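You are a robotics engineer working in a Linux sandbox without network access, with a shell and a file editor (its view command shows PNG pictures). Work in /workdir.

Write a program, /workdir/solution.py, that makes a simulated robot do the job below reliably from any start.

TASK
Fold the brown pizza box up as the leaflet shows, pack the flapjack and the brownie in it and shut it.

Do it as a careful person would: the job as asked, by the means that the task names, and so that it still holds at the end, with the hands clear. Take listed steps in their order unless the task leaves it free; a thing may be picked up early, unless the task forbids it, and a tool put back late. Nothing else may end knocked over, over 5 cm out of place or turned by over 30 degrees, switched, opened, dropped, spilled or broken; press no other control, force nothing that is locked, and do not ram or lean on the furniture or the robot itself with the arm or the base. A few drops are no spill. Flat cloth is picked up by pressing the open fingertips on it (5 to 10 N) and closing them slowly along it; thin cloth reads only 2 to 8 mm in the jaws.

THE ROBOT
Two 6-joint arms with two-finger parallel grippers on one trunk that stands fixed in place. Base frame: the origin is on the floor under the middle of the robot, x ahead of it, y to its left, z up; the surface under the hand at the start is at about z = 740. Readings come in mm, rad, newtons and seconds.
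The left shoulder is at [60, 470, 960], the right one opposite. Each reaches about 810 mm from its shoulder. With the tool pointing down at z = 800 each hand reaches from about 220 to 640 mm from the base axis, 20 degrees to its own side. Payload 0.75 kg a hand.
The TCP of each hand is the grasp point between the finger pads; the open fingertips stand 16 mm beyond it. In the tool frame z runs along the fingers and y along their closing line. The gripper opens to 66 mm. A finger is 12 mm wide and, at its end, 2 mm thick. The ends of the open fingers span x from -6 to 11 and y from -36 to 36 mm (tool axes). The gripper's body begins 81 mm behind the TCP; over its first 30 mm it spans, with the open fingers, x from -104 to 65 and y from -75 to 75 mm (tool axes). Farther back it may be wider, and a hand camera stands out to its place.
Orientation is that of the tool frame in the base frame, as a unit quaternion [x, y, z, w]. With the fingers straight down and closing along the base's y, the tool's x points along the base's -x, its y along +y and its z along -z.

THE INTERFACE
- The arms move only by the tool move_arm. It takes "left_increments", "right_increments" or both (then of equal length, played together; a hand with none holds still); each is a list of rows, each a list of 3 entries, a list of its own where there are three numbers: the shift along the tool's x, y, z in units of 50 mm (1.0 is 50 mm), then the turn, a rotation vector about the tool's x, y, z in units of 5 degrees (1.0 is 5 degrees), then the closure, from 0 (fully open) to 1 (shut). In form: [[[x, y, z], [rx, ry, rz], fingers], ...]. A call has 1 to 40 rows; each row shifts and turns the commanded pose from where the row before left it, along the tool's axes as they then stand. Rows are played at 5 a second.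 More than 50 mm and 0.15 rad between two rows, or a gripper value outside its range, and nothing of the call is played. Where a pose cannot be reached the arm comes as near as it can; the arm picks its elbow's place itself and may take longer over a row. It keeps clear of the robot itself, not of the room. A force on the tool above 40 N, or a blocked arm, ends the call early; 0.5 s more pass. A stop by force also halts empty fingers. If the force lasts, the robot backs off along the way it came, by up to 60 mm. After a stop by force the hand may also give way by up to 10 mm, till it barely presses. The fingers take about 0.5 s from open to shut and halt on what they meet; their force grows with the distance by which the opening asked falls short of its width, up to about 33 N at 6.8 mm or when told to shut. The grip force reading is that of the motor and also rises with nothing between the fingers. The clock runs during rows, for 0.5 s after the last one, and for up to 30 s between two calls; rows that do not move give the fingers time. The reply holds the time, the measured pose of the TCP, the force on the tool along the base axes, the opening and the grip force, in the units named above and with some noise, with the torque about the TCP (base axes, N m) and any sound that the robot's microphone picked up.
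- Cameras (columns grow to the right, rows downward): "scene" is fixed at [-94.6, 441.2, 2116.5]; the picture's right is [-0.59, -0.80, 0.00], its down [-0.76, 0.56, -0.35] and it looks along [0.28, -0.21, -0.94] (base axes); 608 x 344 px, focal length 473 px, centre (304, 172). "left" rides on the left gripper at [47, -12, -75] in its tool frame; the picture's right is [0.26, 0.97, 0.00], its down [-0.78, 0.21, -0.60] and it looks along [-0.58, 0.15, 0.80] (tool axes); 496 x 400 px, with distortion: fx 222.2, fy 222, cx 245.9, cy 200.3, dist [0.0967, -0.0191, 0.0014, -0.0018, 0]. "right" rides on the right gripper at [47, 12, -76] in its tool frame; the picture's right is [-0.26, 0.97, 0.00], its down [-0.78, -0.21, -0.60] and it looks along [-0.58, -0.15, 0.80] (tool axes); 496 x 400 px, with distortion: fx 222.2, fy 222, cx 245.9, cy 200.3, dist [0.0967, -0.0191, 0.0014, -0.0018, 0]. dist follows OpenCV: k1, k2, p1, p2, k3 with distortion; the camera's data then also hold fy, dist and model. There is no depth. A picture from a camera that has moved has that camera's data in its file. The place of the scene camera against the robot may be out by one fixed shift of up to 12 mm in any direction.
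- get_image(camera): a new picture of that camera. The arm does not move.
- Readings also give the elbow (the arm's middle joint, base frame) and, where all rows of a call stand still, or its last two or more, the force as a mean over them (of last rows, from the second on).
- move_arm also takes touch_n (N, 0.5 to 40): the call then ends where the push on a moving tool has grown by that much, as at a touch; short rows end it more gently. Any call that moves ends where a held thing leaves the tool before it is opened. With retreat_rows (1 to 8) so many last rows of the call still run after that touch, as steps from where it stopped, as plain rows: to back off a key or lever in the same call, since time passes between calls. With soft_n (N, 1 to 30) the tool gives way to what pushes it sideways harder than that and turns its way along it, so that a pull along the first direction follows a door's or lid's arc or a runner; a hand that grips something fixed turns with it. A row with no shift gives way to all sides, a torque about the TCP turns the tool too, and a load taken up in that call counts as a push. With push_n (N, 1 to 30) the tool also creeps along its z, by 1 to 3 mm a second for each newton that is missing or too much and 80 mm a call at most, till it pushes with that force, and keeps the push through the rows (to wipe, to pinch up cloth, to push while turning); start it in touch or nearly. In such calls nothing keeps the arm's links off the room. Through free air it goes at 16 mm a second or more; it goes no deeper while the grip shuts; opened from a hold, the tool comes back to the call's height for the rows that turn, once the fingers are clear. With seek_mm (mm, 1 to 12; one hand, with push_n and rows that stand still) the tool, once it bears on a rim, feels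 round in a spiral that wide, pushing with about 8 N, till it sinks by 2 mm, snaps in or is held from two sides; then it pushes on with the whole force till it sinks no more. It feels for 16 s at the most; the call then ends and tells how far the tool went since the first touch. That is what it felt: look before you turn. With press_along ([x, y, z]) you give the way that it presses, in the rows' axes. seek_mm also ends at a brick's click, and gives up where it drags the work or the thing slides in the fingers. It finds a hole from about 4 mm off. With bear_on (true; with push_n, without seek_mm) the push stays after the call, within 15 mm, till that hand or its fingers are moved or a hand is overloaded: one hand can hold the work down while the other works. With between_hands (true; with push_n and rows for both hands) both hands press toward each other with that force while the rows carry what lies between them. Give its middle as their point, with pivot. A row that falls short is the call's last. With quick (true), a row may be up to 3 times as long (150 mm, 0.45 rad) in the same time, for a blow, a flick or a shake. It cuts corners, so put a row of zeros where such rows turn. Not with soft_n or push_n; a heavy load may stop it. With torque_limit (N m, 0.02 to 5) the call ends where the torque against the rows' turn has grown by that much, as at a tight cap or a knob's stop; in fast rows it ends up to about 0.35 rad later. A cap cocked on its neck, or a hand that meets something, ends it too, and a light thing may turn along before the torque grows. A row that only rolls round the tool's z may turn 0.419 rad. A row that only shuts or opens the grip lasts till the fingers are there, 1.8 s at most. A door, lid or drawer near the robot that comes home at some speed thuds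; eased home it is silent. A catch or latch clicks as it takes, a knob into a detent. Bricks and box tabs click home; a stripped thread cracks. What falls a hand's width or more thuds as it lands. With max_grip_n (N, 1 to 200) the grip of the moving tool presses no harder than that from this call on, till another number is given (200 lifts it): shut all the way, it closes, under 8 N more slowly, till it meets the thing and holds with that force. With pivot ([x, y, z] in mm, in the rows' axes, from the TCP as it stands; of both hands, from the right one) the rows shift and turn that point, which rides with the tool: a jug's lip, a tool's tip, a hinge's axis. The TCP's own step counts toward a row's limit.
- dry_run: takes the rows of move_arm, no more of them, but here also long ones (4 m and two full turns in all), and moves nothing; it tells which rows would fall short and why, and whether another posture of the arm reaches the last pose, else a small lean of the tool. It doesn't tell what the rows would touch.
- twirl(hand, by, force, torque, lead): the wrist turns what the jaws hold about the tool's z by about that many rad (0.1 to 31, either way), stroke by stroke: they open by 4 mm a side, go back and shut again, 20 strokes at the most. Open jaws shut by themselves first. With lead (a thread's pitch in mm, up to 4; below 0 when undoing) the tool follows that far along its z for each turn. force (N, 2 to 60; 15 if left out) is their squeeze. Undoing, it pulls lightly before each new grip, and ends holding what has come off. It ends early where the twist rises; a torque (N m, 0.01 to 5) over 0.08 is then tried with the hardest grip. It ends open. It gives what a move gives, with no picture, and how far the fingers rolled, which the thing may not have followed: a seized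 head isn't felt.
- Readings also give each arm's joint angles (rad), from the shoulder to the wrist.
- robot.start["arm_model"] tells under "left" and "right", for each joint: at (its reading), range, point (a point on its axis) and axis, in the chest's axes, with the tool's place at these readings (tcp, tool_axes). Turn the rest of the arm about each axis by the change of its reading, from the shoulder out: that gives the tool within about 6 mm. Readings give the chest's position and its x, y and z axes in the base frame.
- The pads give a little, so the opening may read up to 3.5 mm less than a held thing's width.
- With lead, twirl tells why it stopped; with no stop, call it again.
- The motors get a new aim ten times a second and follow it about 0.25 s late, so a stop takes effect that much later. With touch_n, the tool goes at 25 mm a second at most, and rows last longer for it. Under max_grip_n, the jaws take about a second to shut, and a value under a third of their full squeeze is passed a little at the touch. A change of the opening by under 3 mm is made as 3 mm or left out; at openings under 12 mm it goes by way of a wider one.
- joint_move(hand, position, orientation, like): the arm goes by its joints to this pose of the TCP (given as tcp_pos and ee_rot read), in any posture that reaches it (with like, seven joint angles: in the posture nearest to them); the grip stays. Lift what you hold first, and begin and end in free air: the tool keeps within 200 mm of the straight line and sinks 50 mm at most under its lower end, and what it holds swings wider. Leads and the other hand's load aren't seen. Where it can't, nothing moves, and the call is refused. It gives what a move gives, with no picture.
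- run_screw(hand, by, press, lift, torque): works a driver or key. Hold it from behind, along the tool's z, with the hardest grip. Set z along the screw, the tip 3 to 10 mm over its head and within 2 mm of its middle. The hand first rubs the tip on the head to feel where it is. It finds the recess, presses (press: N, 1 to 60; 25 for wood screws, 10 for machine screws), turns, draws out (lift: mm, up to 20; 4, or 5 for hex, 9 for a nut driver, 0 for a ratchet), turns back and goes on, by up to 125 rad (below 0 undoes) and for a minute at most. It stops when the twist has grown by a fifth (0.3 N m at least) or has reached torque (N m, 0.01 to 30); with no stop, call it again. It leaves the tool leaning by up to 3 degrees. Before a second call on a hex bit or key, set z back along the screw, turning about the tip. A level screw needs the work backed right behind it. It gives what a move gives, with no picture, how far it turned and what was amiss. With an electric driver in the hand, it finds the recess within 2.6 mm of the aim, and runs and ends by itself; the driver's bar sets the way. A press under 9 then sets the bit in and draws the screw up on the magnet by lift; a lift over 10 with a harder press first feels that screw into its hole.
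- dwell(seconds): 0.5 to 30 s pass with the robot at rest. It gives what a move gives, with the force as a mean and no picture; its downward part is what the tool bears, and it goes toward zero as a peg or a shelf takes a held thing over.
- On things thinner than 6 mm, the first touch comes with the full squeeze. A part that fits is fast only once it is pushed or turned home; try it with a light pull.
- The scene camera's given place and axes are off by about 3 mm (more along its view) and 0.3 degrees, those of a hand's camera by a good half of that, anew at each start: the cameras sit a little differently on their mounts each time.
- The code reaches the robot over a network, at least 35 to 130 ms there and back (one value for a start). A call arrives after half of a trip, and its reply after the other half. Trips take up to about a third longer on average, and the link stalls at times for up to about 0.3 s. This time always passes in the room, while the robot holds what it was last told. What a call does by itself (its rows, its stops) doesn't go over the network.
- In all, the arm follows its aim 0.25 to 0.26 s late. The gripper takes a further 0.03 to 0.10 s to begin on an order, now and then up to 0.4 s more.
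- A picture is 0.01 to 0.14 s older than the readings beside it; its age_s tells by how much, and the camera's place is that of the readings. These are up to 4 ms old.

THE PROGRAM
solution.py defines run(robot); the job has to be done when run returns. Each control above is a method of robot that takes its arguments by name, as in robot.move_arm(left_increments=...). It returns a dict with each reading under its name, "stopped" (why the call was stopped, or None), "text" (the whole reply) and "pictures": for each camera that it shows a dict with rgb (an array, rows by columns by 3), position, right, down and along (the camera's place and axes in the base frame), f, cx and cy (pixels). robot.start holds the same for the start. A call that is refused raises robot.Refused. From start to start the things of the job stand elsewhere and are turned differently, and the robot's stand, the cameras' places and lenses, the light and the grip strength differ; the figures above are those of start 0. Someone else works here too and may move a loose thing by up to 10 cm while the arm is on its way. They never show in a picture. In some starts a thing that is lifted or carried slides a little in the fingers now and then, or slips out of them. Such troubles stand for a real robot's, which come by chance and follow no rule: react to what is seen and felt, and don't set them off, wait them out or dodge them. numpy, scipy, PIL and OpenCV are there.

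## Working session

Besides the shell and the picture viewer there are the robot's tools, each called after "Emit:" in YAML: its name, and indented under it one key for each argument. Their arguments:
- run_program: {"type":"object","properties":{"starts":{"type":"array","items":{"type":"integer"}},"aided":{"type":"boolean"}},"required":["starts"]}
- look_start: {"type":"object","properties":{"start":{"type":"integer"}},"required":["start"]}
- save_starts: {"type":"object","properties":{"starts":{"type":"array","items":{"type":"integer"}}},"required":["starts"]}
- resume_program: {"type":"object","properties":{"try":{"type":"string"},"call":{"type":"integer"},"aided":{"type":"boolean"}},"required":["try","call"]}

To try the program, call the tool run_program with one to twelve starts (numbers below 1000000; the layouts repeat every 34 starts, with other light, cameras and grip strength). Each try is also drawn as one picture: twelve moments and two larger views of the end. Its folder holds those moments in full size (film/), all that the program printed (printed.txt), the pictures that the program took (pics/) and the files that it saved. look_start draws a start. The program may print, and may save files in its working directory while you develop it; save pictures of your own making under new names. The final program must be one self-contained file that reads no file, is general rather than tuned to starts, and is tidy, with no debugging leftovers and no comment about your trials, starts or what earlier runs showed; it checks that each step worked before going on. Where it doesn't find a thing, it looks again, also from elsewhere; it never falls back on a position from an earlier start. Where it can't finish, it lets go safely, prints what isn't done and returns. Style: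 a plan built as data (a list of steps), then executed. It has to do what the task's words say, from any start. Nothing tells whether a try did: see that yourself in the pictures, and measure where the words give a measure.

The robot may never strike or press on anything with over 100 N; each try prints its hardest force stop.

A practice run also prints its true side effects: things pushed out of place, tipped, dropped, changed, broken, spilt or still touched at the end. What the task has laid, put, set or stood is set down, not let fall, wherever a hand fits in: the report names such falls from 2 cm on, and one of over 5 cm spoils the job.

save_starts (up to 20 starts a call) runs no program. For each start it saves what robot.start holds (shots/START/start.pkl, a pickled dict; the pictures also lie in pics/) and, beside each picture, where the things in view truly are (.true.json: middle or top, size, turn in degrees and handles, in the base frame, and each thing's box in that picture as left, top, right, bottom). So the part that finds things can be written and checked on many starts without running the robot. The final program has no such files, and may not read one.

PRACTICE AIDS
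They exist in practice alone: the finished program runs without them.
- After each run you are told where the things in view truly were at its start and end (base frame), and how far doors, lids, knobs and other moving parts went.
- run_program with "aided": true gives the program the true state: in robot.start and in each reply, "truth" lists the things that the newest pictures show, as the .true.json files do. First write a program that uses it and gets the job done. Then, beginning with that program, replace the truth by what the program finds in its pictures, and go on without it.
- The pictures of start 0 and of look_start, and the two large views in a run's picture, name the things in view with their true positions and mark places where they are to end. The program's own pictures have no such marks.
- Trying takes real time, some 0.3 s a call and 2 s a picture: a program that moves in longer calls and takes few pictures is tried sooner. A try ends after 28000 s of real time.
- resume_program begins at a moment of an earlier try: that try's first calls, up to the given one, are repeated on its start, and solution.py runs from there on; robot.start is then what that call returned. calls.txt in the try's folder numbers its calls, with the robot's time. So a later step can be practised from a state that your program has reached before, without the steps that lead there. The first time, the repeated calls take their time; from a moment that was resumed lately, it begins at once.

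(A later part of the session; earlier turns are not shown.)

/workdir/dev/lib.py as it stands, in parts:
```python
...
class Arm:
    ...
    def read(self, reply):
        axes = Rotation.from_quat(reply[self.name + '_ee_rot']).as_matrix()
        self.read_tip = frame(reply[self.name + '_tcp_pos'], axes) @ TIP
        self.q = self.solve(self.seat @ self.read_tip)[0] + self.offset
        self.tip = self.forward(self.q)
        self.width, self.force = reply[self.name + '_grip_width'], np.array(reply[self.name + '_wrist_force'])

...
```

```bash
cd /workdir && ls && ls src dev && wc -l src/*.py && cat dev/b.sh
```

```text
dev
log.txt
pics
py
runs
shots
solution.py
src
start0
dev:
arm.py
b.sh
base.py
dbgpark.py
e_flick.py
ends.py
exp.py
flatfit.py
flick2.py
flicks.py
go.py
kin.py
lg.sh
lib.py
mk.sh
mock.py
mock_extra.py
mockall.sh
mont.py
off.py
ops0.py
reachtest.py
recal.py
rooms.pkl
sm.sh
solution_079.py
solution_083.py
st.py
stress.py
stressall.sh
sub.py
swerve.py
tail.py
util.py

src:
a_geometry.py
b_arm.py
c_box.py
d_vision.py
e_rig.py
f_roles.py
g_steps.py
h_plan.py
i_look.py
j_move.py
k_bars.py
l_run.py
   119 src/a_geometry.py
   210 src/b_arm.py
   166 src/c_box.py
   347 src/d_vision.py
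   269 src/e_rig.py
   188 src/f_roles.py
   500 src/g_steps.py
   143 src/h_plan.py
   131 src/i_look.py
    68 src/j_move.py
   315 src/k_bars.py
    96 src/l_run.py
  2552 total
#!/bin/bash
# build lib.py (for offline tests) and solution.py (with optional experiment tail)
cd /workdir; cat src/[a-z]_*.py > dev/lib.py; cat dev/lib.py $@ > solution.py
```

```bash
cd /workdir && cat src/k_bars.py
```

```text
# ---------------------------------------------------------------- handling the bars

BAR_GRIP = 4.0                         # well under what dents them
LIFT = 42.0
HANDY = 6.0                            # with this much to spare, a bar is within reach
# Held so lightly, a bar droops unless it is taken by its middle.
GRIP_TILTS, GRIP_ROLLS = grid(range(-50, 51, 10), (0, 180)).T
GRIPS = shift(0, 6 * sin(GRIP_TILTS), 4 + 5 * sin(abs(GRIP_TILTS))) @ pointing(90, GRIP_TILTS, GRIP_ROLLS)
GRIP_COSTS = abs(GRIP_TILTS) / 12
ALL_GRIPS = slice(None)
PACKING_GRIPS = abs(GRIP_TILTS) <= 20  # these fit into the box
PLAIN_GRIPS = GRIP_TILTS % 20 == 0
# Where shut fingers may touch a bar to nudge it: frames whose x points the way that they go.
SIDE_CONTACTS = [turn('z', heading) @ shift(-26, along) for heading in (0, 180) for along in (-35, 0, 35)]
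SIDE_CONTACTS += [turn('z', heading) @ shift(-62.5) for heading in (90, 270)]
TOP_CONTACTS = [shift(x, y, BAR.thickness) @ turn('z', heading)
                for x, y, heading in grid((-12, 12), (-42, 0, 42), range(0, 360, 45))]
TOP_TOUCH = 3.0                        # enough to draw a bar along, and well under what dents it
NUDGE_TILTS = np.array([0, 10, 20, 30, 38, 44, 50])
GYRATION = 56.0                        # how far from its middle the friction under a bar acts


def spare_at(rig, arm, poses, gap, bar):
    """How much an arm has to spare with its hand at each of the poses, where it may touch only that bar.
    With no bar given, the loose things do not count."""
    spare = np.minimum(arm.solve(poses)[1], ENOUGH)
    able = spare > 0
    if able.any():
        balls = placed(poses[able], hand_balls(gap))
        loose = 2 * apart(balls, thinned(rig.room.loose_balls(bar), 12)) + 8 if bar else np.inf
        spare[able] = np.minimum(spare[able], np.minimum(rig.room.clearance(balls), loose).min(1))
    return spare


def grip_spare(rig, arm, bar, poses, grips=ALL_GRIPS):
    """For each pose of a bar and each grip, how much the arm has to spare in taking it or laying it down so."""
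    hands = poses[..., None, :, :] @ GRIPS[grips]
    spare = np.minimum(*(spare_at(rig, arm, shift(z=z) @ hands, OPEN, bar) for z in (0, 50))) - GRIP_COSTS[grips]
    return np.minimum(spare, rig.room.clearance(placed(poses, BAR_BALLS)).min(-1, keepdims=True) + 18)


def ease(rig, poses, grips=PACKING_GRIPS):
    """How much an arm has to spare in reaching for a bar at each of the poses, in the best of these grips."""
    return np.max([grip_spare(rig, arm, None, poses, grips) for arm in rig.arms], (0, -1))


def bar_room(rig, bar, poses):
    """How much room a bar has on the table at each of the poses."""
    balls = placed(poses, BAR_BALLS)
    room = np.minimum(rig.room.clearance(balls, low=True), apart(balls, thinned(rig.room.loose_balls(bar), 12)) + 8)
    return np.minimum(room, rig.room.support(balls[..., :3]) - 15).min(-1)


def settle(rig, arm, way):
    """Go to a waypoint, and tell the shift that makes up for how far off the fingers come to rest."""
    rig.go(arm, [replace(way, rest=1)])
    return shift(*(way.pose - arm.tip)[:3, 3].clip(-4, 4) / 2)


def check_bar(arm):
    if not arm.holds_bar:
        raise Trouble(f'the {arm.name} hand has no bar in it')


def take_bar(rig, arm, bar, grip):
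    rig.travel_to(arm, shift(z=50) @ bar.pose @ grip, OPEN)
    rig.confirm(arm, bar)
    correction = settle(rig, arm, Way(shift(z=22) @ bar.pose @ grip))
    rig.confirm(arm, bar)
    pose = correction @ bar.pose @ grip
    rig.go(arm, [Way(shift(z=22) @ pose), Way(pose, pace=8)])
    for rise in (0, 3, 6):             # so light a grip does not close while the fingertips rub on the table
        if arm.width >= BAR_WIDTHS[1]:
            rig.go(arm, [Way(shift(z=rise) @ pose, 0, rest=7)], max_grip_n=BAR_GRIP)
    check_bar(arm)
    bar.fallen = True                  # unless it gets laid down
    rig.go(arm, [Way(shift(z=LIFT) @ pose, 0, pace=8)])
    check_bar(arm)


def lay_bar(rig, arm, bar, grip, target, height):
    """Carry the bar that is held to so high over its target, lower it, let go and rise again."""
    pose = target @ grip
    rig.travel_to(arm, shift(z=height) @ pose, 0, bar, grip)
    pose = settle(rig, arm, Way(shift(z=15) @ pose, 0, pace=12)) @ pose
    check_bar(arm)
    rig.go(arm, [Way(pose, 0, pace=4, rest=1)])
    free = arm.width + 9
    rig.go(arm, [Way(pose, free, rest=4)])
    rig.room.put(bar, place_of(target))
    bar.fallen = False
    rig.go(arm, [Way(shift(z=max(height, 50)) @ pose, free, pace=12)], max_grip_n=FULL_GRIP)


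def move_bar(rig, arm, bar, grip, target, height):
    """Take a bar to the target. If that fails while the bar is still held, it is laid back."""
    bar.lost = True
    take_bar(rig, arm, bar, grip)
    try:
        lay_bar(rig, arm, bar, grip, target, height)
    except Trouble:
        if arm.holds_bar:
            arm.sync()
            lay_bar(rig, arm, bar, grip, bar.pose, LIFT)
        else:
            bar.expect_place(place_of(arm.tip @ inv(grip)), 30, 30)
        raise


def hindrance(clashes):
    """How bad it is to be in the way of these needs: the sooner the worse."""
    return np.r_[100, .85 ** np.arange(1, len(clashes))] @ clashes


def bar_hindrance(bar, needs):
    return hindrance([bar.height > 0 or in_the_way(bar, *need) for need in needs])


def parking_spots(rig, bar, needs, most):
    """Poses for a bar and their merit. Best are those clear of all needs; of use are those that hinder less than
    so much, and those from which an arm can take the bar on to one of these."""
    room = rig.room
    poses = on_table(*grid(range(-10, 790, 30), range(-610, 950, 30), range(0, 180, 30)).T)
    poses = poses[(room.support(poses[:, :3, 3]) > 55) & (cdist(poses[:, :3, 3], room.cut_off).min(1) > 90)]
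    poses = poses[bar_room(rig, bar, poses) > 15]
    poses = poses[ease(rig, poses) > 2 * HANDY]
    gaps = np.array([bar_gap(poses[:, None], thinned(floor, 8), on_table(*places[::-2].T)).min(1)
                     for floor, places in needs])
    hinders = hindrance(gaps < BAR_GAP + 6)
    merit = np.where(hinders > 0, gaps[0].clip(0, 45) / 9 - 3 * hinders, 24 + gaps.min(0).clip(0, 65) / 5)
    merit = direct = np.where(hinders <= most, merit, -np.inf)
    for arm in () if bar.handed_on else rig.arms:
        spare = grip_spare(rig, arm, bar, poses, PLAIN_GRIPS)
        onward = np.where(spare > 8, direct[:, None], -np.inf).max(0, initial=-np.inf)
        merit = np.maximum(merit, np.where(spare > 10, onward + spare / 4, -np.inf).max(1) - 14)
    return poses[np.isfinite(merit)], merit[np.isfinite(merit)]


def parking_options(rig, bar, spots, merit):
    """Score, arm, grip and pose for laying a bar on one of the spots."""
    for arm in rig.arms:
        pick = grip_spare(rig, arm, bar, bar.pose)
        for k, about in itertools.product(np.flatnonzero(pick > 0), (0, 180)):
            targets = spots @ turn('z', about)
            spare = np.minimum(grip_spare(rig, arm, bar, targets, [k])[:, 0], pick[k])
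            far = norm((targets - bar.pose)[:, :3, 3], axis=1)
            turned = abs(wrap(atan(targets[:, 1, 0], targets[:, 0, 0]) - bar.state[2]))
            scores = merit - far / 120 - turned / 60 - np.maximum(14 - spare, 0) ** 2 / 20
            scores[(spare < 2) | (far + turned < 25)] = -np.inf
            best = np.argsort(-scores)[:6]
            yield from ((scores[n], arm, GRIPS[k], targets[n]) for n in best if scores[n] > -np.inf)


def park(rig, bar, needs, most=0):
    """Lay a bar aside, where it hinders the needs by so much at the most. Tells whether there was a place for it."""
    for _ in range(6):
        options = list(parking_options(rig, bar, *parking_spots(rig, bar, needs, most)))
        if not options:
            break
        _, arm, grip, target = max(options, key=lambda option: option[0])
        start, end = (arm.solve(shift(z=LIFT) @ pose @ grip)[0] for pose in (bar.pose, target))
        if rig.route(arm, start, end, 0, bar, grip) is not None:
            move_bar(rig, arm, bar, grip, target, LIFT)
            rig.confirm(arm, bar)
            bar.lost, bar.handed_on = False, bar_hindrance(bar, needs) > most
            rig.go_home(arm)
            return True
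        rig.room.cut_off.append(target[:3, 3])
    return False


def pushed(contact, far):
    """Where a bar gets to, in its own frame, when a finger goes so far along the x of a frame on its side."""
    pose = shift()
    for _ in range(int(far / 5)):
        lever = (pose @ contact - pose)[1::-1, 3] * [-1, 1] / GYRATION
        step = np.linalg.solve(np.eye(2) + np.outer(lever, lever), 5 * contact[:2, 0])
        pose = shift(*step) @ pose @ turn('z', np.degrees(lever @ step / GYRATION))
    return pose


def stroke(rig, arm, bar, contact, far):
    """The waypoints, in the bar's frame, by which shut fingers best go so far from a contact, and their merit.
    The fingers may lean differently at the two ends."""
    azimuth, roll, tilt = grid(range(0, 360, 20), range(0, 360, 90), NUDGE_TILTS).T
    hands = shift(z=5 * sin(tilt)) @ pointing(azimuth, tilt, roll)
    if contact[2, 3] == bar.shape.thickness:
        along, load = np.array([0, 0, far, far]), -TOP_TOUCH * UP
    else:
        overhang = 12 * np.tan(np.radians(tilt + 15)) * np.maximum(-cos(azimuth), 0)
        along, load, hands = np.array([-9, -9, far, far - 8]), 0 * UP, shift(-7 - overhang, 0, 4) @ hands
    points = contact @ shift(along, 0, np.array([45, 0, 0, 45]))
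    poses = (points[:, None] @ hands).reshape(2, 2, -1, len(NUDGE_TILTS), 4, 4)
    spare = spare_at(rig, arm, bar.pose @ poses, 0, bar).min(1)
    merit = np.where(spare > -1, np.minimum(spare, 16) - NUDGE_TILTS / 8, -np.inf)
    k = merit.max(2).min(0).argmax()
    above, start, end, away = np.vstack([poses[n, :, k, merit[n, k].argmax()] for n in (0, 1)])
    ways = [Way(above, 0), Way(start, 0, load, pace=8, rest=1), Way(end, 0, load, pace=8), Way(away, 0, pace=8)]
    return merit.max(2)[:, k].min(), ways


def nudging_options(rig, bar, contacts):
    """Score, arm, waypoints and the bar's move for the strokes that make it easier to reach."""
    for contact, far in itertools.product(contacts, (30, 50, 70, 90)):
        moved = np.array([pushed(contact, part * far) for part in (0, .5, 1)])
        room = bar_room(rig, bar, bar.pose @ moved)
        reach = np.minimum([ease(rig, bar.pose @ moved, grips) for grips in (PACKING_GRIPS, ALL_GRIPS)], 16).mean(0)
        if room[1:].min() >= min(10, room[0] - 3) and reach[-1] > reach[0] + 4:
            for arm in rig.arms:
                merit, ways = stroke(rig, arm, bar, contact, far)
                if merit > -np.inf:
                    yield merit + reach[-1] - far / 25, arm, ways, moved[-1]


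def toppling_options(rig, bar):
    """The same for the strokes that tip a bar from its edge onto its face."""
    for heading, arm in itertools.product(turn('z', [0, 180]), rig.arms):
        move = heading @ shift(36)
        room = np.minimum(bar_room(rig, bar, bar.pose @ move @ shift(z=[0, 45])), 20).sum()
        merit, ways = stroke(rig, arm, bar, heading @ shift(-8, 0, 36), 30)
        if merit > -np.inf and room > -30:
            yield merit + room + min(ease(rig, bar.pose @ move), 16), arm, ways, move


def shove(rig, bar, options):
    """Do the best of these strokes. Tells whether there was one."""
    options = list(options)
    if options:
        _, arm, (above, *ways), move = max(options, key=lambda option: option[0])
        bar.lost = True
        rig.travel_to(arm, bar.pose @ above.pose, 0)
        rig.confirm(arm, bar)
        rig.go(arm, ways, bar.pose)
        bar.shape = BAR
        bar.expect_place(place_of(bar.pose @ move), 12, 10)
        rig.go_home(arm)
    return bool(options)


def nudge(rig, bar, contacts):
    """Slide a bar that is hard to reach along the table by one of the contacts. Tells whether that could be done."""
    return ease(rig, bar.pose) <= HANDY and shove(rig, bar, nudging_options(rig, bar, contacts))


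def lay_flat(rig, bar):
    """Tip a bar over if it stands on its edge, till it is seen to lie flat."""
    for _ in range(3):
        if bar.shape is BAR_ON_EDGE and shove(rig, bar, toppling_options(rig, bar)):
            seek_bar(rig, bar)
    if bar.shape is BAR_ON_EDGE:
        raise Trouble(f'the {bar.name} cannot be laid flat')


def make_way(rig, bar, needs):
    """Do what can be done about a bar that is in the way of a need. Tells whether to choose the box's places anew."""
    hinders = bar_hindrance(bar, needs)
    if not hinders:
        return False
    if park(rig, bar, needs, hinders / 2) or bar.parking > PARKING and nudge(rig, bar, SIDE_CONTACTS):
        bar.parking = 2 * PARKING
        return True
    bar.parking *= 3
    return bar.parking < 30 * PARKING


class Pack(Step):
    """Lay a bar across the base of the box."""
    order = ('put', 'leave')

    def __init__(self, bar, v, front):
        self.bar, self.slot = bar, shift(0, v, CARD) @ turn('z', 90)
        self.front = front             # the bar has to lie behind this line

    @property
    def title(self):
        return f'pack the {self.bar.name}'

    def situation(self, angles):
        return tuple(np.round(self.bar.state / 5))

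    def make_ready(self, rig, later):
        """A bar that is hard to reach waits till the other is out of the way, and is then brought nearer."""
        box, spare = rig.room.box, ease(rig, self.bar.pose)
        if spare > HANDY:
            return False
        if isinstance(later[0], Pack) and ease(rig, later[0].bar.pose) > spare:
            self.bar, later[0].bar = later[0].bar, self.bar
            return True
        needs = [(floor_balls([box.angles]), box.state[None, :3])]
        return nudge(rig, self.bar, SIDE_CONTACTS) or park(rig, self.bar, needs) or nudge(rig, self.bar, TOP_CONTACTS)

    def parts(self, angles):
        return [(self.packing(grip, cost, about) for grip, cost in zip(GRIPS, GRIP_COSTS) for about in (0, 180))]

    def packing(self, grip, cost, about):
        put, pick = self.slot @ turn('z', about) @ grip, self.bar.pose @ grip
        return Role({'put': [Way(shift(z=75) @ put, 0), Way(put, 0)], 'leave': [Way(shift(z=75) @ put, 60)]}, cost,
                    (shift(z=50) @ pick, pick))

    def perform(self, rig, hand):
        grip = inv(self.bar.pose) @ hand.role.pick[-1]
        move_bar(rig, hand.arm, self.bar, grip, rig.room.box.pose @ hand.role.beats['put'][-1].pose @ inv(grip), 75)

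    def done(self, rig):
        room, bar = rig.room, self.bar
        for aside in ASIDE[:2]:
            if bar.lost and not bar.fallen:        # even if it fell into the box, it is to be laid there properly
                find_bar([rig.look_over(room.box.pose[:3, 3], aside)], room, bar)
        u, v, _ = apply(inv(room.box.pose) @ bar.pose, with_column(bar.shape.border[0], 0)).T
        if bar.lost or abs(u).max() > 90 or v.max() > 93 or v.min() < self.front:
            return False
        room.bars.remove(bar)
        return True
```

```bash
cd /workdir && grep -n "likeliest_place\b" -r dev/*.py src/*.py | grep -v "solution_0\|lib.py"; dev/b.sh; awk 'length>120' solution.py; python3 - <<'E'
import ast,collections
t=ast.parse(open('/workdir/solution.py').read())
names=[]
for n in t.body:
    if isinstance(n,(ast.FunctionDef,ast.ClassDef)): names.append(n.name)
    elif isinstance(n,ast.Assign):
        for x in n.targets:
            names+= [y.id for y in ast.walk(x) if isinstance(y,ast.Name) and isinstance(y.ctx,ast.Store)]
print([k for k,v in collections.Counter(names).items() if v>1])
used=collections.Counter(y.id for y in ast.walk(t) if isinstance(y,ast.Name) and isinstance(y.ctx,ast.Load))
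print('unused',[n for n in names if not used[n]])
E
cat src/l_run.py; cat src/i_look.py
```

```text
[]
unused ['run']


# ---------------------------------------------------------------- the plan and carrying it out

ATTEMPTS = 6
PREPARATIONS = 20                      # moves of the box or the bars ahead of one step


def make_plan(flapjack, brownie):
    """The leaflet's steps, with the bars packed before the lid is shut."""
    return [
        *[Crease(f'{side} wall', 57.7, 89, 85, [f'{side} front ear', f'{side} back ear']) for side in SIDES],
        *[Ear(side, end) for end in ('front', 'back') for side in SIDES],
        RaiseFront(),
        RollFront(),
        *[Crease(f'{side} wing', 50, 91, 86) for side in SIDES],
        Crease('flap', 50, 62, 45),
        RaiseLid(),
        Pack(flapjack, 36, 2),
        Pack(brownie, -31, -88),
        Shut(),
    ]


def prepare(rig, stations, steps):
    """Bring the box to where the first of the steps can be done, with no bar in the way. Gives its cast."""
    room, moves = rig.room, 0
    for _ in range(PREPARATIONS):
        for bar in room.bars:
            if bar.lost:
                seek_bar(rig, bar)
            lay_flat(rig, bar)
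        if steps[0].make_ready(rig, steps[1:]):
            continue
        needs = stations.needs(steps, stations.choose(steps, moves))
        if any(make_way(rig, bar, needs) for bar in room.bars):
            continue
        floor, places = needs[0]
        blocking = [bar for bar in room.bars if in_the_way(bar, floor, places, 4)]
        if any(nudge(rig, bar, TOP_CONTACTS) for bar in blocking):
            continue
        if blocking:
            raise Trouble('a bar is in the way')
        if len(places) == 1:
            return Casting(rig, steps[0], room.box.angles).best(places[0])
        Slide().along(rig, places)
        rig.withdraw()
        inspect(rig, [{}])
        moves += 1
    raise Trouble('the box did not get to its place')


def seen_done(rig, step, guesses):
    """Take the hands away and look whether the step has worked."""
    for _ in range(2):
        rig.recover()
        try:
            inspect(rig, guesses, step.focus)
            return step.done(rig)
        except Trouble as trouble:
            print(f'{step.title}: {trouble}')
    raise Trouble('the box cannot be made out')


def carry_out(rig, stations, steps):
    """Do the first of the steps, till it is seen to be done."""
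    step = steps[0]
    for _ in range(ATTEMPTS):
        guesses = [{}]
        try:
            cast = prepare(rig, stations, steps)
            guesses += step.mishaps + step.course[-1:]
            lead, *helps = cast.roles
            step.perform(rig, Hand(rig, cast.arm, lead), *(Hand(rig, rig.other(cast.arm), role) for role in helps))
            guesses.reverse()
        except Trouble as trouble:
            print(f'{step.title}: {trouble}')
        if seen_done(rig, step, guesses):
            return
    raise Trouble(f'could not {step.title}')


def run(robot):
    rig, bars = Rig(robot), [Bar(name) for name in TINTS]
    plan = make_plan(*bars)
    try:
        survey(rig, bars)
        stations = Stations(rig)
        while plan:
            carry_out(rig, stations, plan)
            plan.pop(0)
        print('The box is folded, packed and shut.')
    except (Trouble, robot.Refused) as trouble:
        print(f'Given up: {trouble}. Not done:', '; '.join(step.title for step in plan))
        with suppress(Trouble, robot.Refused):
            rig.recover()


# ---------------------------------------------------------------- keeping track of the things

ASIDE = [(0, 0), (-130, 0), (0, 130), (0, -130)]       # where to look from, one after another
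CLEAR_LEAD = 120                       # pixels by which one guess has to beat the others
WORK_MIDDLE = np.array([400, 100, TABLE])


def varied(postures, count, start):
    """So many postures that differ as much as can be, in a handy order."""
    weight = np.array([2, 2, 2, 1, 1.5, .7])
    chosen = [postures[norm(postures - start, axis=1).argmin()]]
    while len(chosen) < count:
        chosen.append(postures[cdist(postures * weight, np.array(chosen) * weight).min(1).argmax()])
    tours = [[chosen[0], *rest] for rest in itertools.permutations(chosen[1:])]
    return min(tours, key=lambda tour: norm(np.diff(tour, axis=0), axis=1).sum())


def look_around(rig, target, count):
    """Views of the target, so many from each hand."""
    views = []
    for arm in rig.arms:
        for far in range(380, 700, 50):
            postures = rig.viewpoints(arm, target, [far, far + 60], [0, 15, 28, 40, 50])
            if len(postures) > 60:
                break
        for q in varied(postures, count, arm.goal) if len(postures) else []:
            with suppress(Trouble):
                rig.travel(arm, q, OPEN)
                views.append(rig.look(arm))
        rig.go_home(arm)
    return views


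def survey(rig, bars):
    """Find the blank, calibrate both arms on it, and find the leaflet and the bars."""
    room, pictures = rig.room, rig.robot.start['pictures']
    first = [View(pictures['scene'])] + [View(pictures[arm.name], arm) for arm in rig.arms]
    for arm in sorted(rig.arms, key=lambda arm: -arm.tip[2, 3]):
        rig.go_home(arm)
    for attempt in range(3):
        scene = rig.look()
        views = look_around(rig, WORK_MIDDLE, 2) if attempt else first
        room.box = find_box([scene] + views, [{}], np.arange(-180, 180, 6.), LOOSE)
        if room.box:
            views = look_around(rig, apply(room.box.pose, np.array([[0, 20, 0]]))[0], 6)
            if calibrate(rig.arms, views, room.box):
                room.leaflet = find_leaflet(table_map([scene] + views))
                if room.leaflet is not None:
                    break
    else:
        raise Trouble('the blank and the leaflet were not both found')
    rig.wait(.5)
    for arm in rig.arms:
        arm.sync()
    for bar in bars:
        if not find_bar([scene] + views, room, bar):
            seek_bar(rig, bar)
        room.bars.append(bar)


def seek_bar(rig, bar):
    """Look for a lost bar where the scene's camera suggests, where it last was, and then along the table.

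    Only from straight above can one that stands on its edge be told from one that lies flat.
    """
    room = rig.room
    targets = [np.r_[x, y, TABLE] for x, y, _ in likeliest_places([rig.look().of_bar(bar, room.box)], room, bar)]
    for target in [*targets, bar.pose[:3, 3], *apply(room.leaflet, grid([-230], (-250, 0, -500, 250, 500), [0]))]:
        with suppress(Trouble):
            if find_bar([rig.look_over(target, height=380)], room, bar):
                bar.lost = bar.fallen and norm(bar.pose[:3, 3] - target) > 60
                if not bar.lost or find_bar([rig.look_over(bar.pose[:3, 3], height=380)], room, bar):
                    return
    raise Trouble(f'the {bar.name} was not found')


def miss_bars(view, room):
    """Note the bars that ought to show in a view and do not."""
    for bar in room.bars:
        belief = bar.roughly(4, 2)
        fit = fit_outline(view.of_bar(bar, room.box), bar.shape, belief.state, belief.cov, TIGHT, NARROW)
        bar.lost |= fit.due > 25 and (fit.share < .4 or norm(fit.state[:2] - bar.state[:2]) > 10)


def seek_box(rig, guesses):
    """Find the box anew, folded as in one of the guesses."""
    box = rig.room.box
    for aside in ASIDE:
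        views = [rig.look(), rig.look_over(apply(box.pose, np.array([[0, 60, 0]]))[0], aside, 450)]
        yaws = box.state[2] + np.arange(-60, 61, 6.)
        found = find_box(views, [box.angles | guess for guess in guesses], yaws, TIGHT)
        if found:
            return box.expect_place(found.state[:3], 8, 3)
    raise Trouble('the box was not found')


def inspect(rig, guesses, focus=(0, 0), beside=(0, 0)):
    """Find out by looking where the box lies, which guess about its angles holds, and how large they are.

    Where the pictures do not tell the guesses apart, the first is taken.
    """
    box = rig.room.box
    for attempt, least_share in enumerate((.72, .6)):
        beliefs, scores, seen = [], np.zeros(len(guesses)), False
        scores[0] = CLEAR_LEAD / 2
        for guess in guesses:
            belief = box.roughly(10, 3, 3)
            belief.expect_angles(guess, 12)
            beliefs.append(belief)
        for aside in ASIDE[:3]:
            view = rig.look_over(apply(box.pose, np.array([[*focus, 0]]))[0], np.add(beside, aside))
            fits = [fit_outline(view, BOX, belief.state, belief.cov, TIGHT, WIDE[2:]) for belief in beliefs]
            if max(fit.share for fit in fits) < least_share:
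                continue
            for belief, fit in zip(beliefs, fits):
                belief.state, belief.cov = fit.state, fit.cov
            surest = max(fits, key=lambda fit: fit.share)
            scores += view.agreement(BOX, [np.r_[surest.state[:3], fit.state[3:]] for fit in fits], surest.camera)
            best, seen = beliefs[scores.argmax()], True
            rivals = [score for score, belief in zip(scores, beliefs) if abs(belief.state - best.state).max() > 25]
            if scores.max() > max(rivals, default=0) + CLEAR_LEAD:
                break
        if seen:
            box.state, box.cov = best.state, best.cov
            miss_bars(view, rig.room)
            return
        if attempt == 0:
            seek_box(rig, guesses)
    raise Trouble('the box does not look as it should')
```

```bash
cd /workdir && cat dev/go.py; cat dev/tail.py; cat dev/mockall.sh; cat /tmp/x1.py
```

```text
"""go.py [steps] [verbose] [run_dir step] : build a development solution.py"""
import sys,subprocess,base64,pickle,glob
steps=int(sys.argv[1]) if len(sys.argv)>1 else 99
verbose=int(sys.argv[2]) if len(sys.argv)>2 else 1
state=''
if len(sys.argv)>4:
    d=sorted(glob.glob(f'/workdir/runs/{sys.argv[3]}*'),key=len)[0];raw=open(f'{d}/state{sys.argv[4]}.pkl','rb').read();state=base64.b64encode(raw).decode()
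    print('resume',d.split('/')[-1],'call',pickle.loads(raw)['calls'])
extra=open(sys.argv[5]).read() if len(sys.argv)>5 else ''
open('/tmp/cfg.py','w').write(f'\nSTEPS={steps}\nVERBOSE={verbose}\nSTATE={state!r}\n'+extra)
subprocess.run(['/workdir/dev/b.sh','dev/tail.py','/tmp/cfg.py'])


# ======================================================== development only
import pickle, base64, time, traceback, io
np.set_printoptions(precision=0, suppress=True, linewidth=200)
LOG = open('log.txt', 'w')
REF = {'': (0, 0), 'right side': (86.5, 0), 'left side': (-86.5, 0), 'back wall': (0, 91.5), 'front wall': (0, -91.5)}
SHORT = {'right side': 'RS', 'left side': 'LS', 'right back ear': 'rb', 'left back ear': 'lb', 'right front ear': 'rf', 'left front ear': 'lf', 'front wall': 'FW', 'wall top': 'WT', 'inner wall': 'IW', 'back wall': 'BW', 'lid': 'LID', 'lid flap': 'FL', 'right lid wing': 'rw', 'left lid wing': 'lw'}
MINE = {'right wall': 'RS', 'left wall': 'LS', 'flap': 'FL', 'right wing': 'rw', 'left wing': 'lw'}
class Proxy:
    def __init__(s, robot, calls=0):
        s.robot, s.calls, s.last, s.start, s.truth, s.old = robot, calls, robot.start, robot.start, None, {}
        s.known, s.place, s.said = [], np.full(3, np.nan), []
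    def __getattr__(s, name):
        def call(**kw):
            s.calls += 1
            reply = getattr(s.robot, name)(**kw)
            s.last = {**s.last, **reply}
            if reply.get('truth'):
                s.truth = reply['truth']; place = true_place_now()
                if np.isfinite(place).all(): s.place = place
                s.truth = list({x['name']: x for x in s.known + reply['truth']}.values()); s.known = s.truth
            if reply.get('stopped'): log('  STOPPED', reply['stopped'])
            for line in reply.get('text', '').splitlines():
                if not line.startswith(('time', 'left_', 'right_', 'chest', 'stopped in', 'left joints allow', 'right joints allow')) and name != 'get_image' and line.strip() and line not in s.said: log('  >', line[:200]); s.said += [line] * ('heard' not in line)
            return reply
        return call
P = None
def log(*a): print(f"[{P.calls} {P.last['time_s']:.0f}s]", *a, file=LOG, flush=True)
def true_place(): return P.place
def true_place_now():
    t = {x['name'][16:]: x for x in P.truth or [] if x['name'].startswith('brown pizza box')}
    A = np.array([REF[k] for k in REF if k in t]); B = np.array([t[k].get('pivot', t[k]['centre'])[:2] for k in REF if k in t])
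    if len(A) < 2: return np.full(3, np.nan)
    a = A - A.mean(0); b = B - B.mean(0); ang = atan((a[:, 0] * b[:, 1] - a[:, 1] * b[:, 0]).sum(), (a * b).sum())
    return np.r_[B.mean(0) - turn('z', ang)[:2, :2] @ A.mean(0), ang]
def true_angles():
    t = {x['name'][16:]: x for x in P.truth or [] if x['name'].startswith('brown pizza box')}
    return {SHORT[k]: t[k]['now'] for k in SHORT if k in t}
def changes():
    now = true_angles(); now.update(zip(('x', 'y', 'yaw'), true_place()))
    for x in P.truth or []:
        if x['name'] in ('flapjack', 'brownie'): now.update({x['name'][0] + k: v for k, v in zip(('x', 'y', 'z', 'yaw', 'tilt'), [*x['centre'], x['yaw'], x['tilt']])})
        if x['name'] == 'brown pizza box': now['tilt'] = x['tilt']
    out = {k: v for k, v in now.items() if abs(v - P.old.get(k, 0)) > 1.5}
    P.old.update(out)
    return ' '.join(f'{k}={v:.0f}' for k, v in out.items())
def belief(rig):
    b = rig.room.box; t = true_angles(); mine = {MINE.get(k) or SHORT.get(k): v for k, v in b.angles.items()}
    if not t: return f'{b.state[:3]} ' + ' '.join(f'{k}={v:.0f}' for k, v in mine.items() if k and abs(v) > 3)
    return f'err {b.state[:3] - true_place()} ' + ' '.join(f'{k}:{mine[k]:.0f}/{v:.0f}' for k, v in t.items() if abs(mine[k] - v) > 2.5)
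def wrap_fn(owner, name, before=None, after=None):
    f = getattr(owner, name) if owner else globals()[name]
    def g(*a, **k):
        if before: before(*a, **k)
        try: r = f(*a, **k)
        except Trouble as t:
            if not getattr(t, 'logged', 0): log(f'  TROUBLE in {name}: {t}', changes()); t.logged = 1
            raise
        if after: after(r, *a, **k)
        return r
    setattr(owner, name, g) if owner else globals().__setitem__(name, g)
def force(arm): return np.array(P.last[arm.name + '_wrist_force'])
def after_play(r, h, beat, *a, **k):
    if VERBOSE: log(f'   {h.arm.name[0]} {beat} lag{h.lag} F{h.frame[:3, :3].T @ force(h.arm)} w{h.arm.width:.0f}', f'H{a[0].lag} {h.frame[:3, :3].T @ force(a[0].arm)}' if a and beat in ('flick', 'tuck', 'roll') else '', changes())
wrap_fn(Hand, 'play', after=after_play)
wrap_fn(Hand, 'come')
wrap_fn(Hand, 'hold_down', after=lambda r, h, *a, **k: VERBOSE and log(f'   held F{force(h.arm)} load{h.arm.load}', changes()))
wrap_fn(Crease, 'finger', after=lambda r, s, h: VERBOSE and log(f'    finger {np.array(r)} F{force(h.arm)}', changes()))
wrap_fn(Rig, 'confirm', after=lambda r, rig, arm, thing: VERBOSE and log(f'   {arm.name[0]} confirm', belief(rig) if thing.shape is BOX else thing.state[:3], changes()))
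wrap_fn(Rig, 'withdraw')
def before_sync(a):
    if hasattr(a, 'sent'):
        v = to_vector(inv(a.sent) @ a.command(a.q, lean=a.lean))
        if norm(v[:3]) > 9: log('   sync', a.name, v)
wrap_fn(Arm, 'sync', before=before_sync)
wrap_fn(None, 'inspect', after=lambda r, rig, *a, **k: log('  inspect', belief(rig), '|', changes()))
wrap_fn(None, 'seek_bar', after=lambda r, rig, bar, *a: log('  seek_bar', bar.state[:3], changes()))
wrap_fn(None, 'seek_box', before=lambda *a: log('  seek_box'))
wrap_fn(None, 'park', after=lambda r, rig, bar, *s: log('  park at' if r else '  cannot-park', bar.state[:3], bar.handed_on, changes()))
wrap_fn(None, 'nudge', after=lambda r, rig, bar, c: r and log('  nudge to', bar.state[:3], len(c), changes()))
wrap_fn(None, 'take_bar', after=lambda r, rig, arm, *a: log(f'  took w{arm.width} f{P.last[arm.name + "_grasp_force"]}', changes()))
wrap_fn(None, 'lay_bar', after=lambda r, rig, arm, *a: log('  laid', changes()))
wrap_fn(Slide, 'along', before=lambda s, rig, path: log('  slide', path[0], '->', path[-1]), after=lambda r, s, rig, path: log('  slid to', rig.room.box.state[:3], changes()))
wrap_fn(None, 'prepare', after=lambda c, rig, st, steps: log(f'  cast {c.arm.name} spare {c.spare:.0f} at', rig.room.box.state[:3]))
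for cls in (Crease, Ear, RaiseFront, RollFront, RaiseLid, Shut, Pack): wrap_fn(cls, 'perform')
wrap_fn(None, 'shove', after=lambda r, rig, bar, o: r and log('  pushed to', bar.state[:3], changes()))
wrap_fn(None, 'find_bar', after=lambda r, v, room, bar: bar.fallen and log('   find', r, bar.shape is BAR_ON_EDGE, bar.state[:3], changes()))
def dump(rig, plan):
    def thing(t): return dict(vars(t), shape=t.shape is BOX, edge=t.shape is BAR_ON_EDGE)
    return dict(calls=P.calls, arms=[dict(vars(a)) for a in rig.arms], leaflet=rig.room.leaflet, box=thing(rig.room.box), bars=[thing(b) for b in rig.room.bars], left=len(plan), old=P.old)
def restore(d):
    def thing(v, t): vars(t).update({k: x for k, x in v.items() if k != 'shape'}); return t
    rig = Rig.__new__(Rig); rig.robot, rig.heard, rig.arms, rig.doubts = P, '', [], []
    for v in d['arms']:
        a = Arm.__new__(Arm); a.balks = []; vars(a).update(v); rig.arms.append(a)
    rig.room = Room([a.shoulder for a in rig.arms]); rig.room.leaflet = d['leaflet']; rig.room.box = thing(d['box'], Thing(BOX, (0, 0, 0)))
    rig.room.bars = [thing(b, Bar(b['name'])) for b in d['bars']]; P.old = d['old']
    return rig, make_plan(*([Bar('flapjack'), Bar('brownie')] + rig.room.bars)[-2:])[-d['left']:]
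def run(robot):
    global P
    d = pickle.loads(base64.b64decode(STATE)) if STATE else None
    P = Proxy(robot, d['calls'] if d else 0)
    try:
        if d: rig, plan = restore(d)
        else:
            rig = Rig(P); survey(rig, [Bar(n) for n in TINTS]); plan = make_plan(*rig.room.bars)
            log('survey', belief(rig), [b.state[:3] for b in rig.room.bars], changes())
        stations = Stations(rig)
        for _ in range(STEPS):
            if not plan: log('ALL DONE'); break
            pickle.dump(dump(rig, plan), open(f'state{15 - len(plan)}.pkl', 'wb'))
            log(f'== {15 - len(plan)} {plan[0].title}')
            carry_out(rig, stations, plan); plan.pop(0)
        pickle.dump(dump(rig, plan), open(f'state{15 - len(plan)}.pkl', 'wb'))
    except Exception:
        print('FAILED', traceback.format_exc()[-700:], file=LOG, flush=True)
    P.get_image(camera='scene'); log('end', changes())
wrap_fn(None, 'check_bar', before=lambda arm: VERBOSE and log(f'    bar w{arm.width} f{P.last[arm.name + "_grasp_force"]}'))
#!/bin/bash
# mockall.sh layouts... : two at a time, results in /tmp/mockall.txt
cd /workdir; : > /tmp/mockall.txt
printf '%s\n' "$@" | OMP_NUM_THREADS=1 OPENBLAS_NUM_THREADS=1 xargs -P2 -n1 sh -c './py dev/mock.py $0 >> /tmp/mockall.txt 2>&1'

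_restore = restore
def restore(d):
    rig, plan = _restore(d)
    for a in rig.arms:
        a.read(P.start); a.sync(); a.sent = a.command(a.q)
    bar = rig.room.bars[1]; bar.fallen = bar.lost = True; rig.arms[0].gap = 0
    bar.expect_place(np.r_[rig.arms[0].tip[:2, 3], 0], 30, 30)
    rig.recover(); seek_bar(rig, bar)
    arm = rig.arms[1]; target = on_table(425, 95, 24) @ shift(z=4)
    grips = [shift(0, 0, 22) @ pointing(90, t, r) for t in (-40, -30, -20, 20, 30, 40) for r in (0, 180)]
    grip = max(grips, key=lambda g: min(arm.solve(shift(z=z) @ p @ g)[1] for p in (bar.pose, target) for z in (0, 60)))
    rig.travel_to(arm, shift(z=60) @ bar.pose @ grip, 40)
    rig.go(arm, [Way(bar.pose @ grip, 40, pace=8, rest=1)])
    rig.go(arm, [Way(bar.pose @ grip, 0, rest=7)], max_grip_n=4)
    rig.go(arm, [Way(shift(z=14) @ bar.pose @ grip, 0, pace=6), Way(shift(z=14) @ target @ grip, 0, pace=10), Way(target @ grip, 0, pace=3, rest=2)])
    rig.go(arm, [Way(target @ grip, 40, rest=5)]); rig.go(arm, [Way(shift(z=70) @ target @ grip, 40, pace=8)], max_grip_n=200)
    bar.shape = BAR; bar.lost = True; bar.expect_place((400, 150, 70), 30, 30)
    rig.recover(); inspect(rig, [{}])
    return rig, plan
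```

```bash
cd /workdir && ls runs | tail -30; ls runs/081_start14 | head -40; grep -n "== 1[1-4]" -A14 runs/081_start14/log.txt | cut -c1-200 | tail -70
```

```text
083_start120
083_start121
083_start122
083_start123
083_start124
083_start125
084_start126
084_start127
084_start128
084_start129
084_start130
084_start131
084_start132
084_start133
084_start134
084_start135
084_start136
084_start137
085_start133
087_start130
088_start136
089_start130
090_start50
091_start130
092_start136
093_start136
094_start130
095_start136
096_start130
097_start130
calls.txt
film
film.png
log.txt
pics
printed.txt
solution.py
state0.pkl
state1.pkl
state10.pkl
state11.pkl
state12.pkl
state13.pkl
state14.pkl
state15.pkl
state2.pkl
state3.pkl
state4.pkl
state5.pkl
state6.pkl
state7.pkl
state8.pkl
state9.pkl
222:[359 1037s] == 11 raise the lid
223-[359 1037s]   slide [ 528. -177.    9.] -> [420. -30. -12.]
224-[362 1044s]    r confirm err [ 7. 10.  1.] lb:91/87 WT:63/80 
225-[363 1048s]    r take lag[-2. -3. -4.] F[ 2.  1. -2.] w2  
226-[365 1053s]    r leave lag[-1. -1. -1.] F[-1.  1. -1.] w30  x=415 y=-37 yaw=-13
227-[365 1053s]   slid to [420. -30. -12.] 
228-[369 1065s]   inspect err [4. 8. 1.] lb:91/87 WT:63/80 | 
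229-[369 1065s]   cast left spare 10 at [420. -30. -12.]
230-[371 1070s]    r confirm err [3. 7. 1.] lb:91/87 WT:63/80 
231-[372 1074s]    r hold lag[ 3. -5.  0.] F[-2. -4. 21.] w0  
232-[372 1074s]    held F[-3. -3. 21.] load[  0.   0. -12.] 
233-[375 1078s]    l confirm err [6. 6. 1.] lb:91/87 WT:63/80 
234-[376 1082s]    l take lag[ 1. -1. -2.] F[-3.  2.  2.] w2  
235-[377 1086s]    l swing lag[ 0.  2. -3.] F[-5.  5. -2.] w2  BW=74 LID=4 lw=95
236-[379 1097s]    l back lag[ 1. -0. -1.] F[-0. -1. -2.] w30  BW=29 LID=-1 lw=93
--
239:[385 1113s] == 12 pack the flapjack
240-[385 1113s]   cast left spare 16 at [420. -30. -13.]
241-[387 1120s]    l confirm [624. 592. -90.] 
242-[389 1122s]    l confirm [624. 592. -90.] 
243-[391 1126s]     bar w50.4 f3.8
244-[392 1128s]     bar w50.4 f3.1
245-[392 1128s]   took w50.4 f3.1 fz=790
246-[394 1137s]     bar w50.4 f3.4
247-[397 1143s]   laid fx=422 fy=-1 fz=751 fyaw=77
248-[401 1155s]   inspect err [4. 6. 0.] lb:91/88 WT:62/80 BW:26/29 | 
249:[404 1163s] == 13 pack the brownie
250-[404 1163s]   slide [420. -30. -13.] -> [400.   0. -12.]
251-[406 1170s]    l confirm err [ 4.  6. -0.] lb:91/88 WT:62/80 BW:26/29 
252-[407 1173s]    l take lag[-4.  3. -5.] F[-1.  1. -2.] w2  x=412 y=-35 fx=420
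253-[410 1178s]    l leave lag[ 1.  1. -1.] F[-0.  0. -1.] w30  x=393 y=-3 fx=401 fy=32
254-[410 1178s]   slid to [400.   0. -12.] 
255-[414 1189s]   inspect err [3. 8. 0.] lb:91/88 WT:61/80 | 
256-[414 1189s]   cast left spare 24 at [397.   5. -13.]
257-[416 1193s]    l confirm [528. 676. -60.] 
258-[418 1195s]    l confirm [529. 677. -60.] 
259-[420 1200s]     bar w46.8 f3.1
260-[421 1202s]     bar w46.4 f2.8
261-[421 1202s]   took w46.4 f2.8 bx=534 by=664 bz=789
262-[424 1214s]     bar w46.4 f2.2
263-[427 1220s]   laid bx=386 by=-30 bz=751 byaw=77
--
265:[434 1245s] == 14 shut the lid
266-[434 1245s]   cast left spare 15 at [396.   4. -13.]
267-[436 1250s]    r confirm err [3. 7. 1.] lb:91/88 WT:61/80 BW:26/28 
268-[437 1253s]    r take lag[1. 0. 0.] F[-2. -4.  2.] w2  
269-[439 1267s]    l raise lag[2. 4. 0.] F[-3.  1.  0.] w0  BW=90 LID=22
270-[441 1274s]    r free lag[-3. -1. -1.] F[ 2.  3. -1.] w26  lb=90
271-[442 1277s]    l lower lag[ 0. -1.  4.] F[1. 0. 2.] w0  LID=62
272-[444 1280s]    r confirm err [3. 6. 1.] WT:61/80 
273-[444 1280s]   INJECT at catch
274-[444 1280s]   TROUBLE in perform: injected 
275-[451 1298s]   inspect err [2. 7. 0.] lb:91/88 WT:60/80 BW:42/45 LID:35/32 | lb=88 BW=45 LID=32
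276-[451 1298s]   cast left spare 18 at [396.   4. -12.]
277-[453 1304s]    r confirm err [3. 8. 1.] lb:91/88 WT:60/80 BW:42/45 LID:35/32 
278-[454 1307s]    r take lag[ 0.  1. -2.] F[-2. -4.  3.] w2  
279-[456 1316s]    l raise lag[ 1. -0.  2.] F[-2.  1. -1.] w0  BW=60 LID=38 x=395 by=-28
```

```bash
cd /workdir && python3 dev/go.py 99 1; cp solution.py /tmp/mocksrc.py; time SRC=/tmp/mocksrc.py dev/mockall.sh 0 4 12 28; cat /tmp/mockall.txt | cut -c1-220
```

```text
4 done mem 153 cpu 90 robot 1190s calls 426 slide 10 park 3 nudge 0 TROUBLE 0
0 done mem 158 cpu 102 robot 1125s calls 404 slide 6 park 4 nudge 0 TROUBLE 0
12 done mem 154 cpu 88 robot 1000s calls 371 slide 6 park 1 nudge 0 TROUBLE 0
28 done mem 168 cpu 137 robot 1035s calls 375 slide 5 park 2 nudge 0 TROUBLE 0
real	4m0.386s
user	6m50.702s
sys	0m2.450s
```

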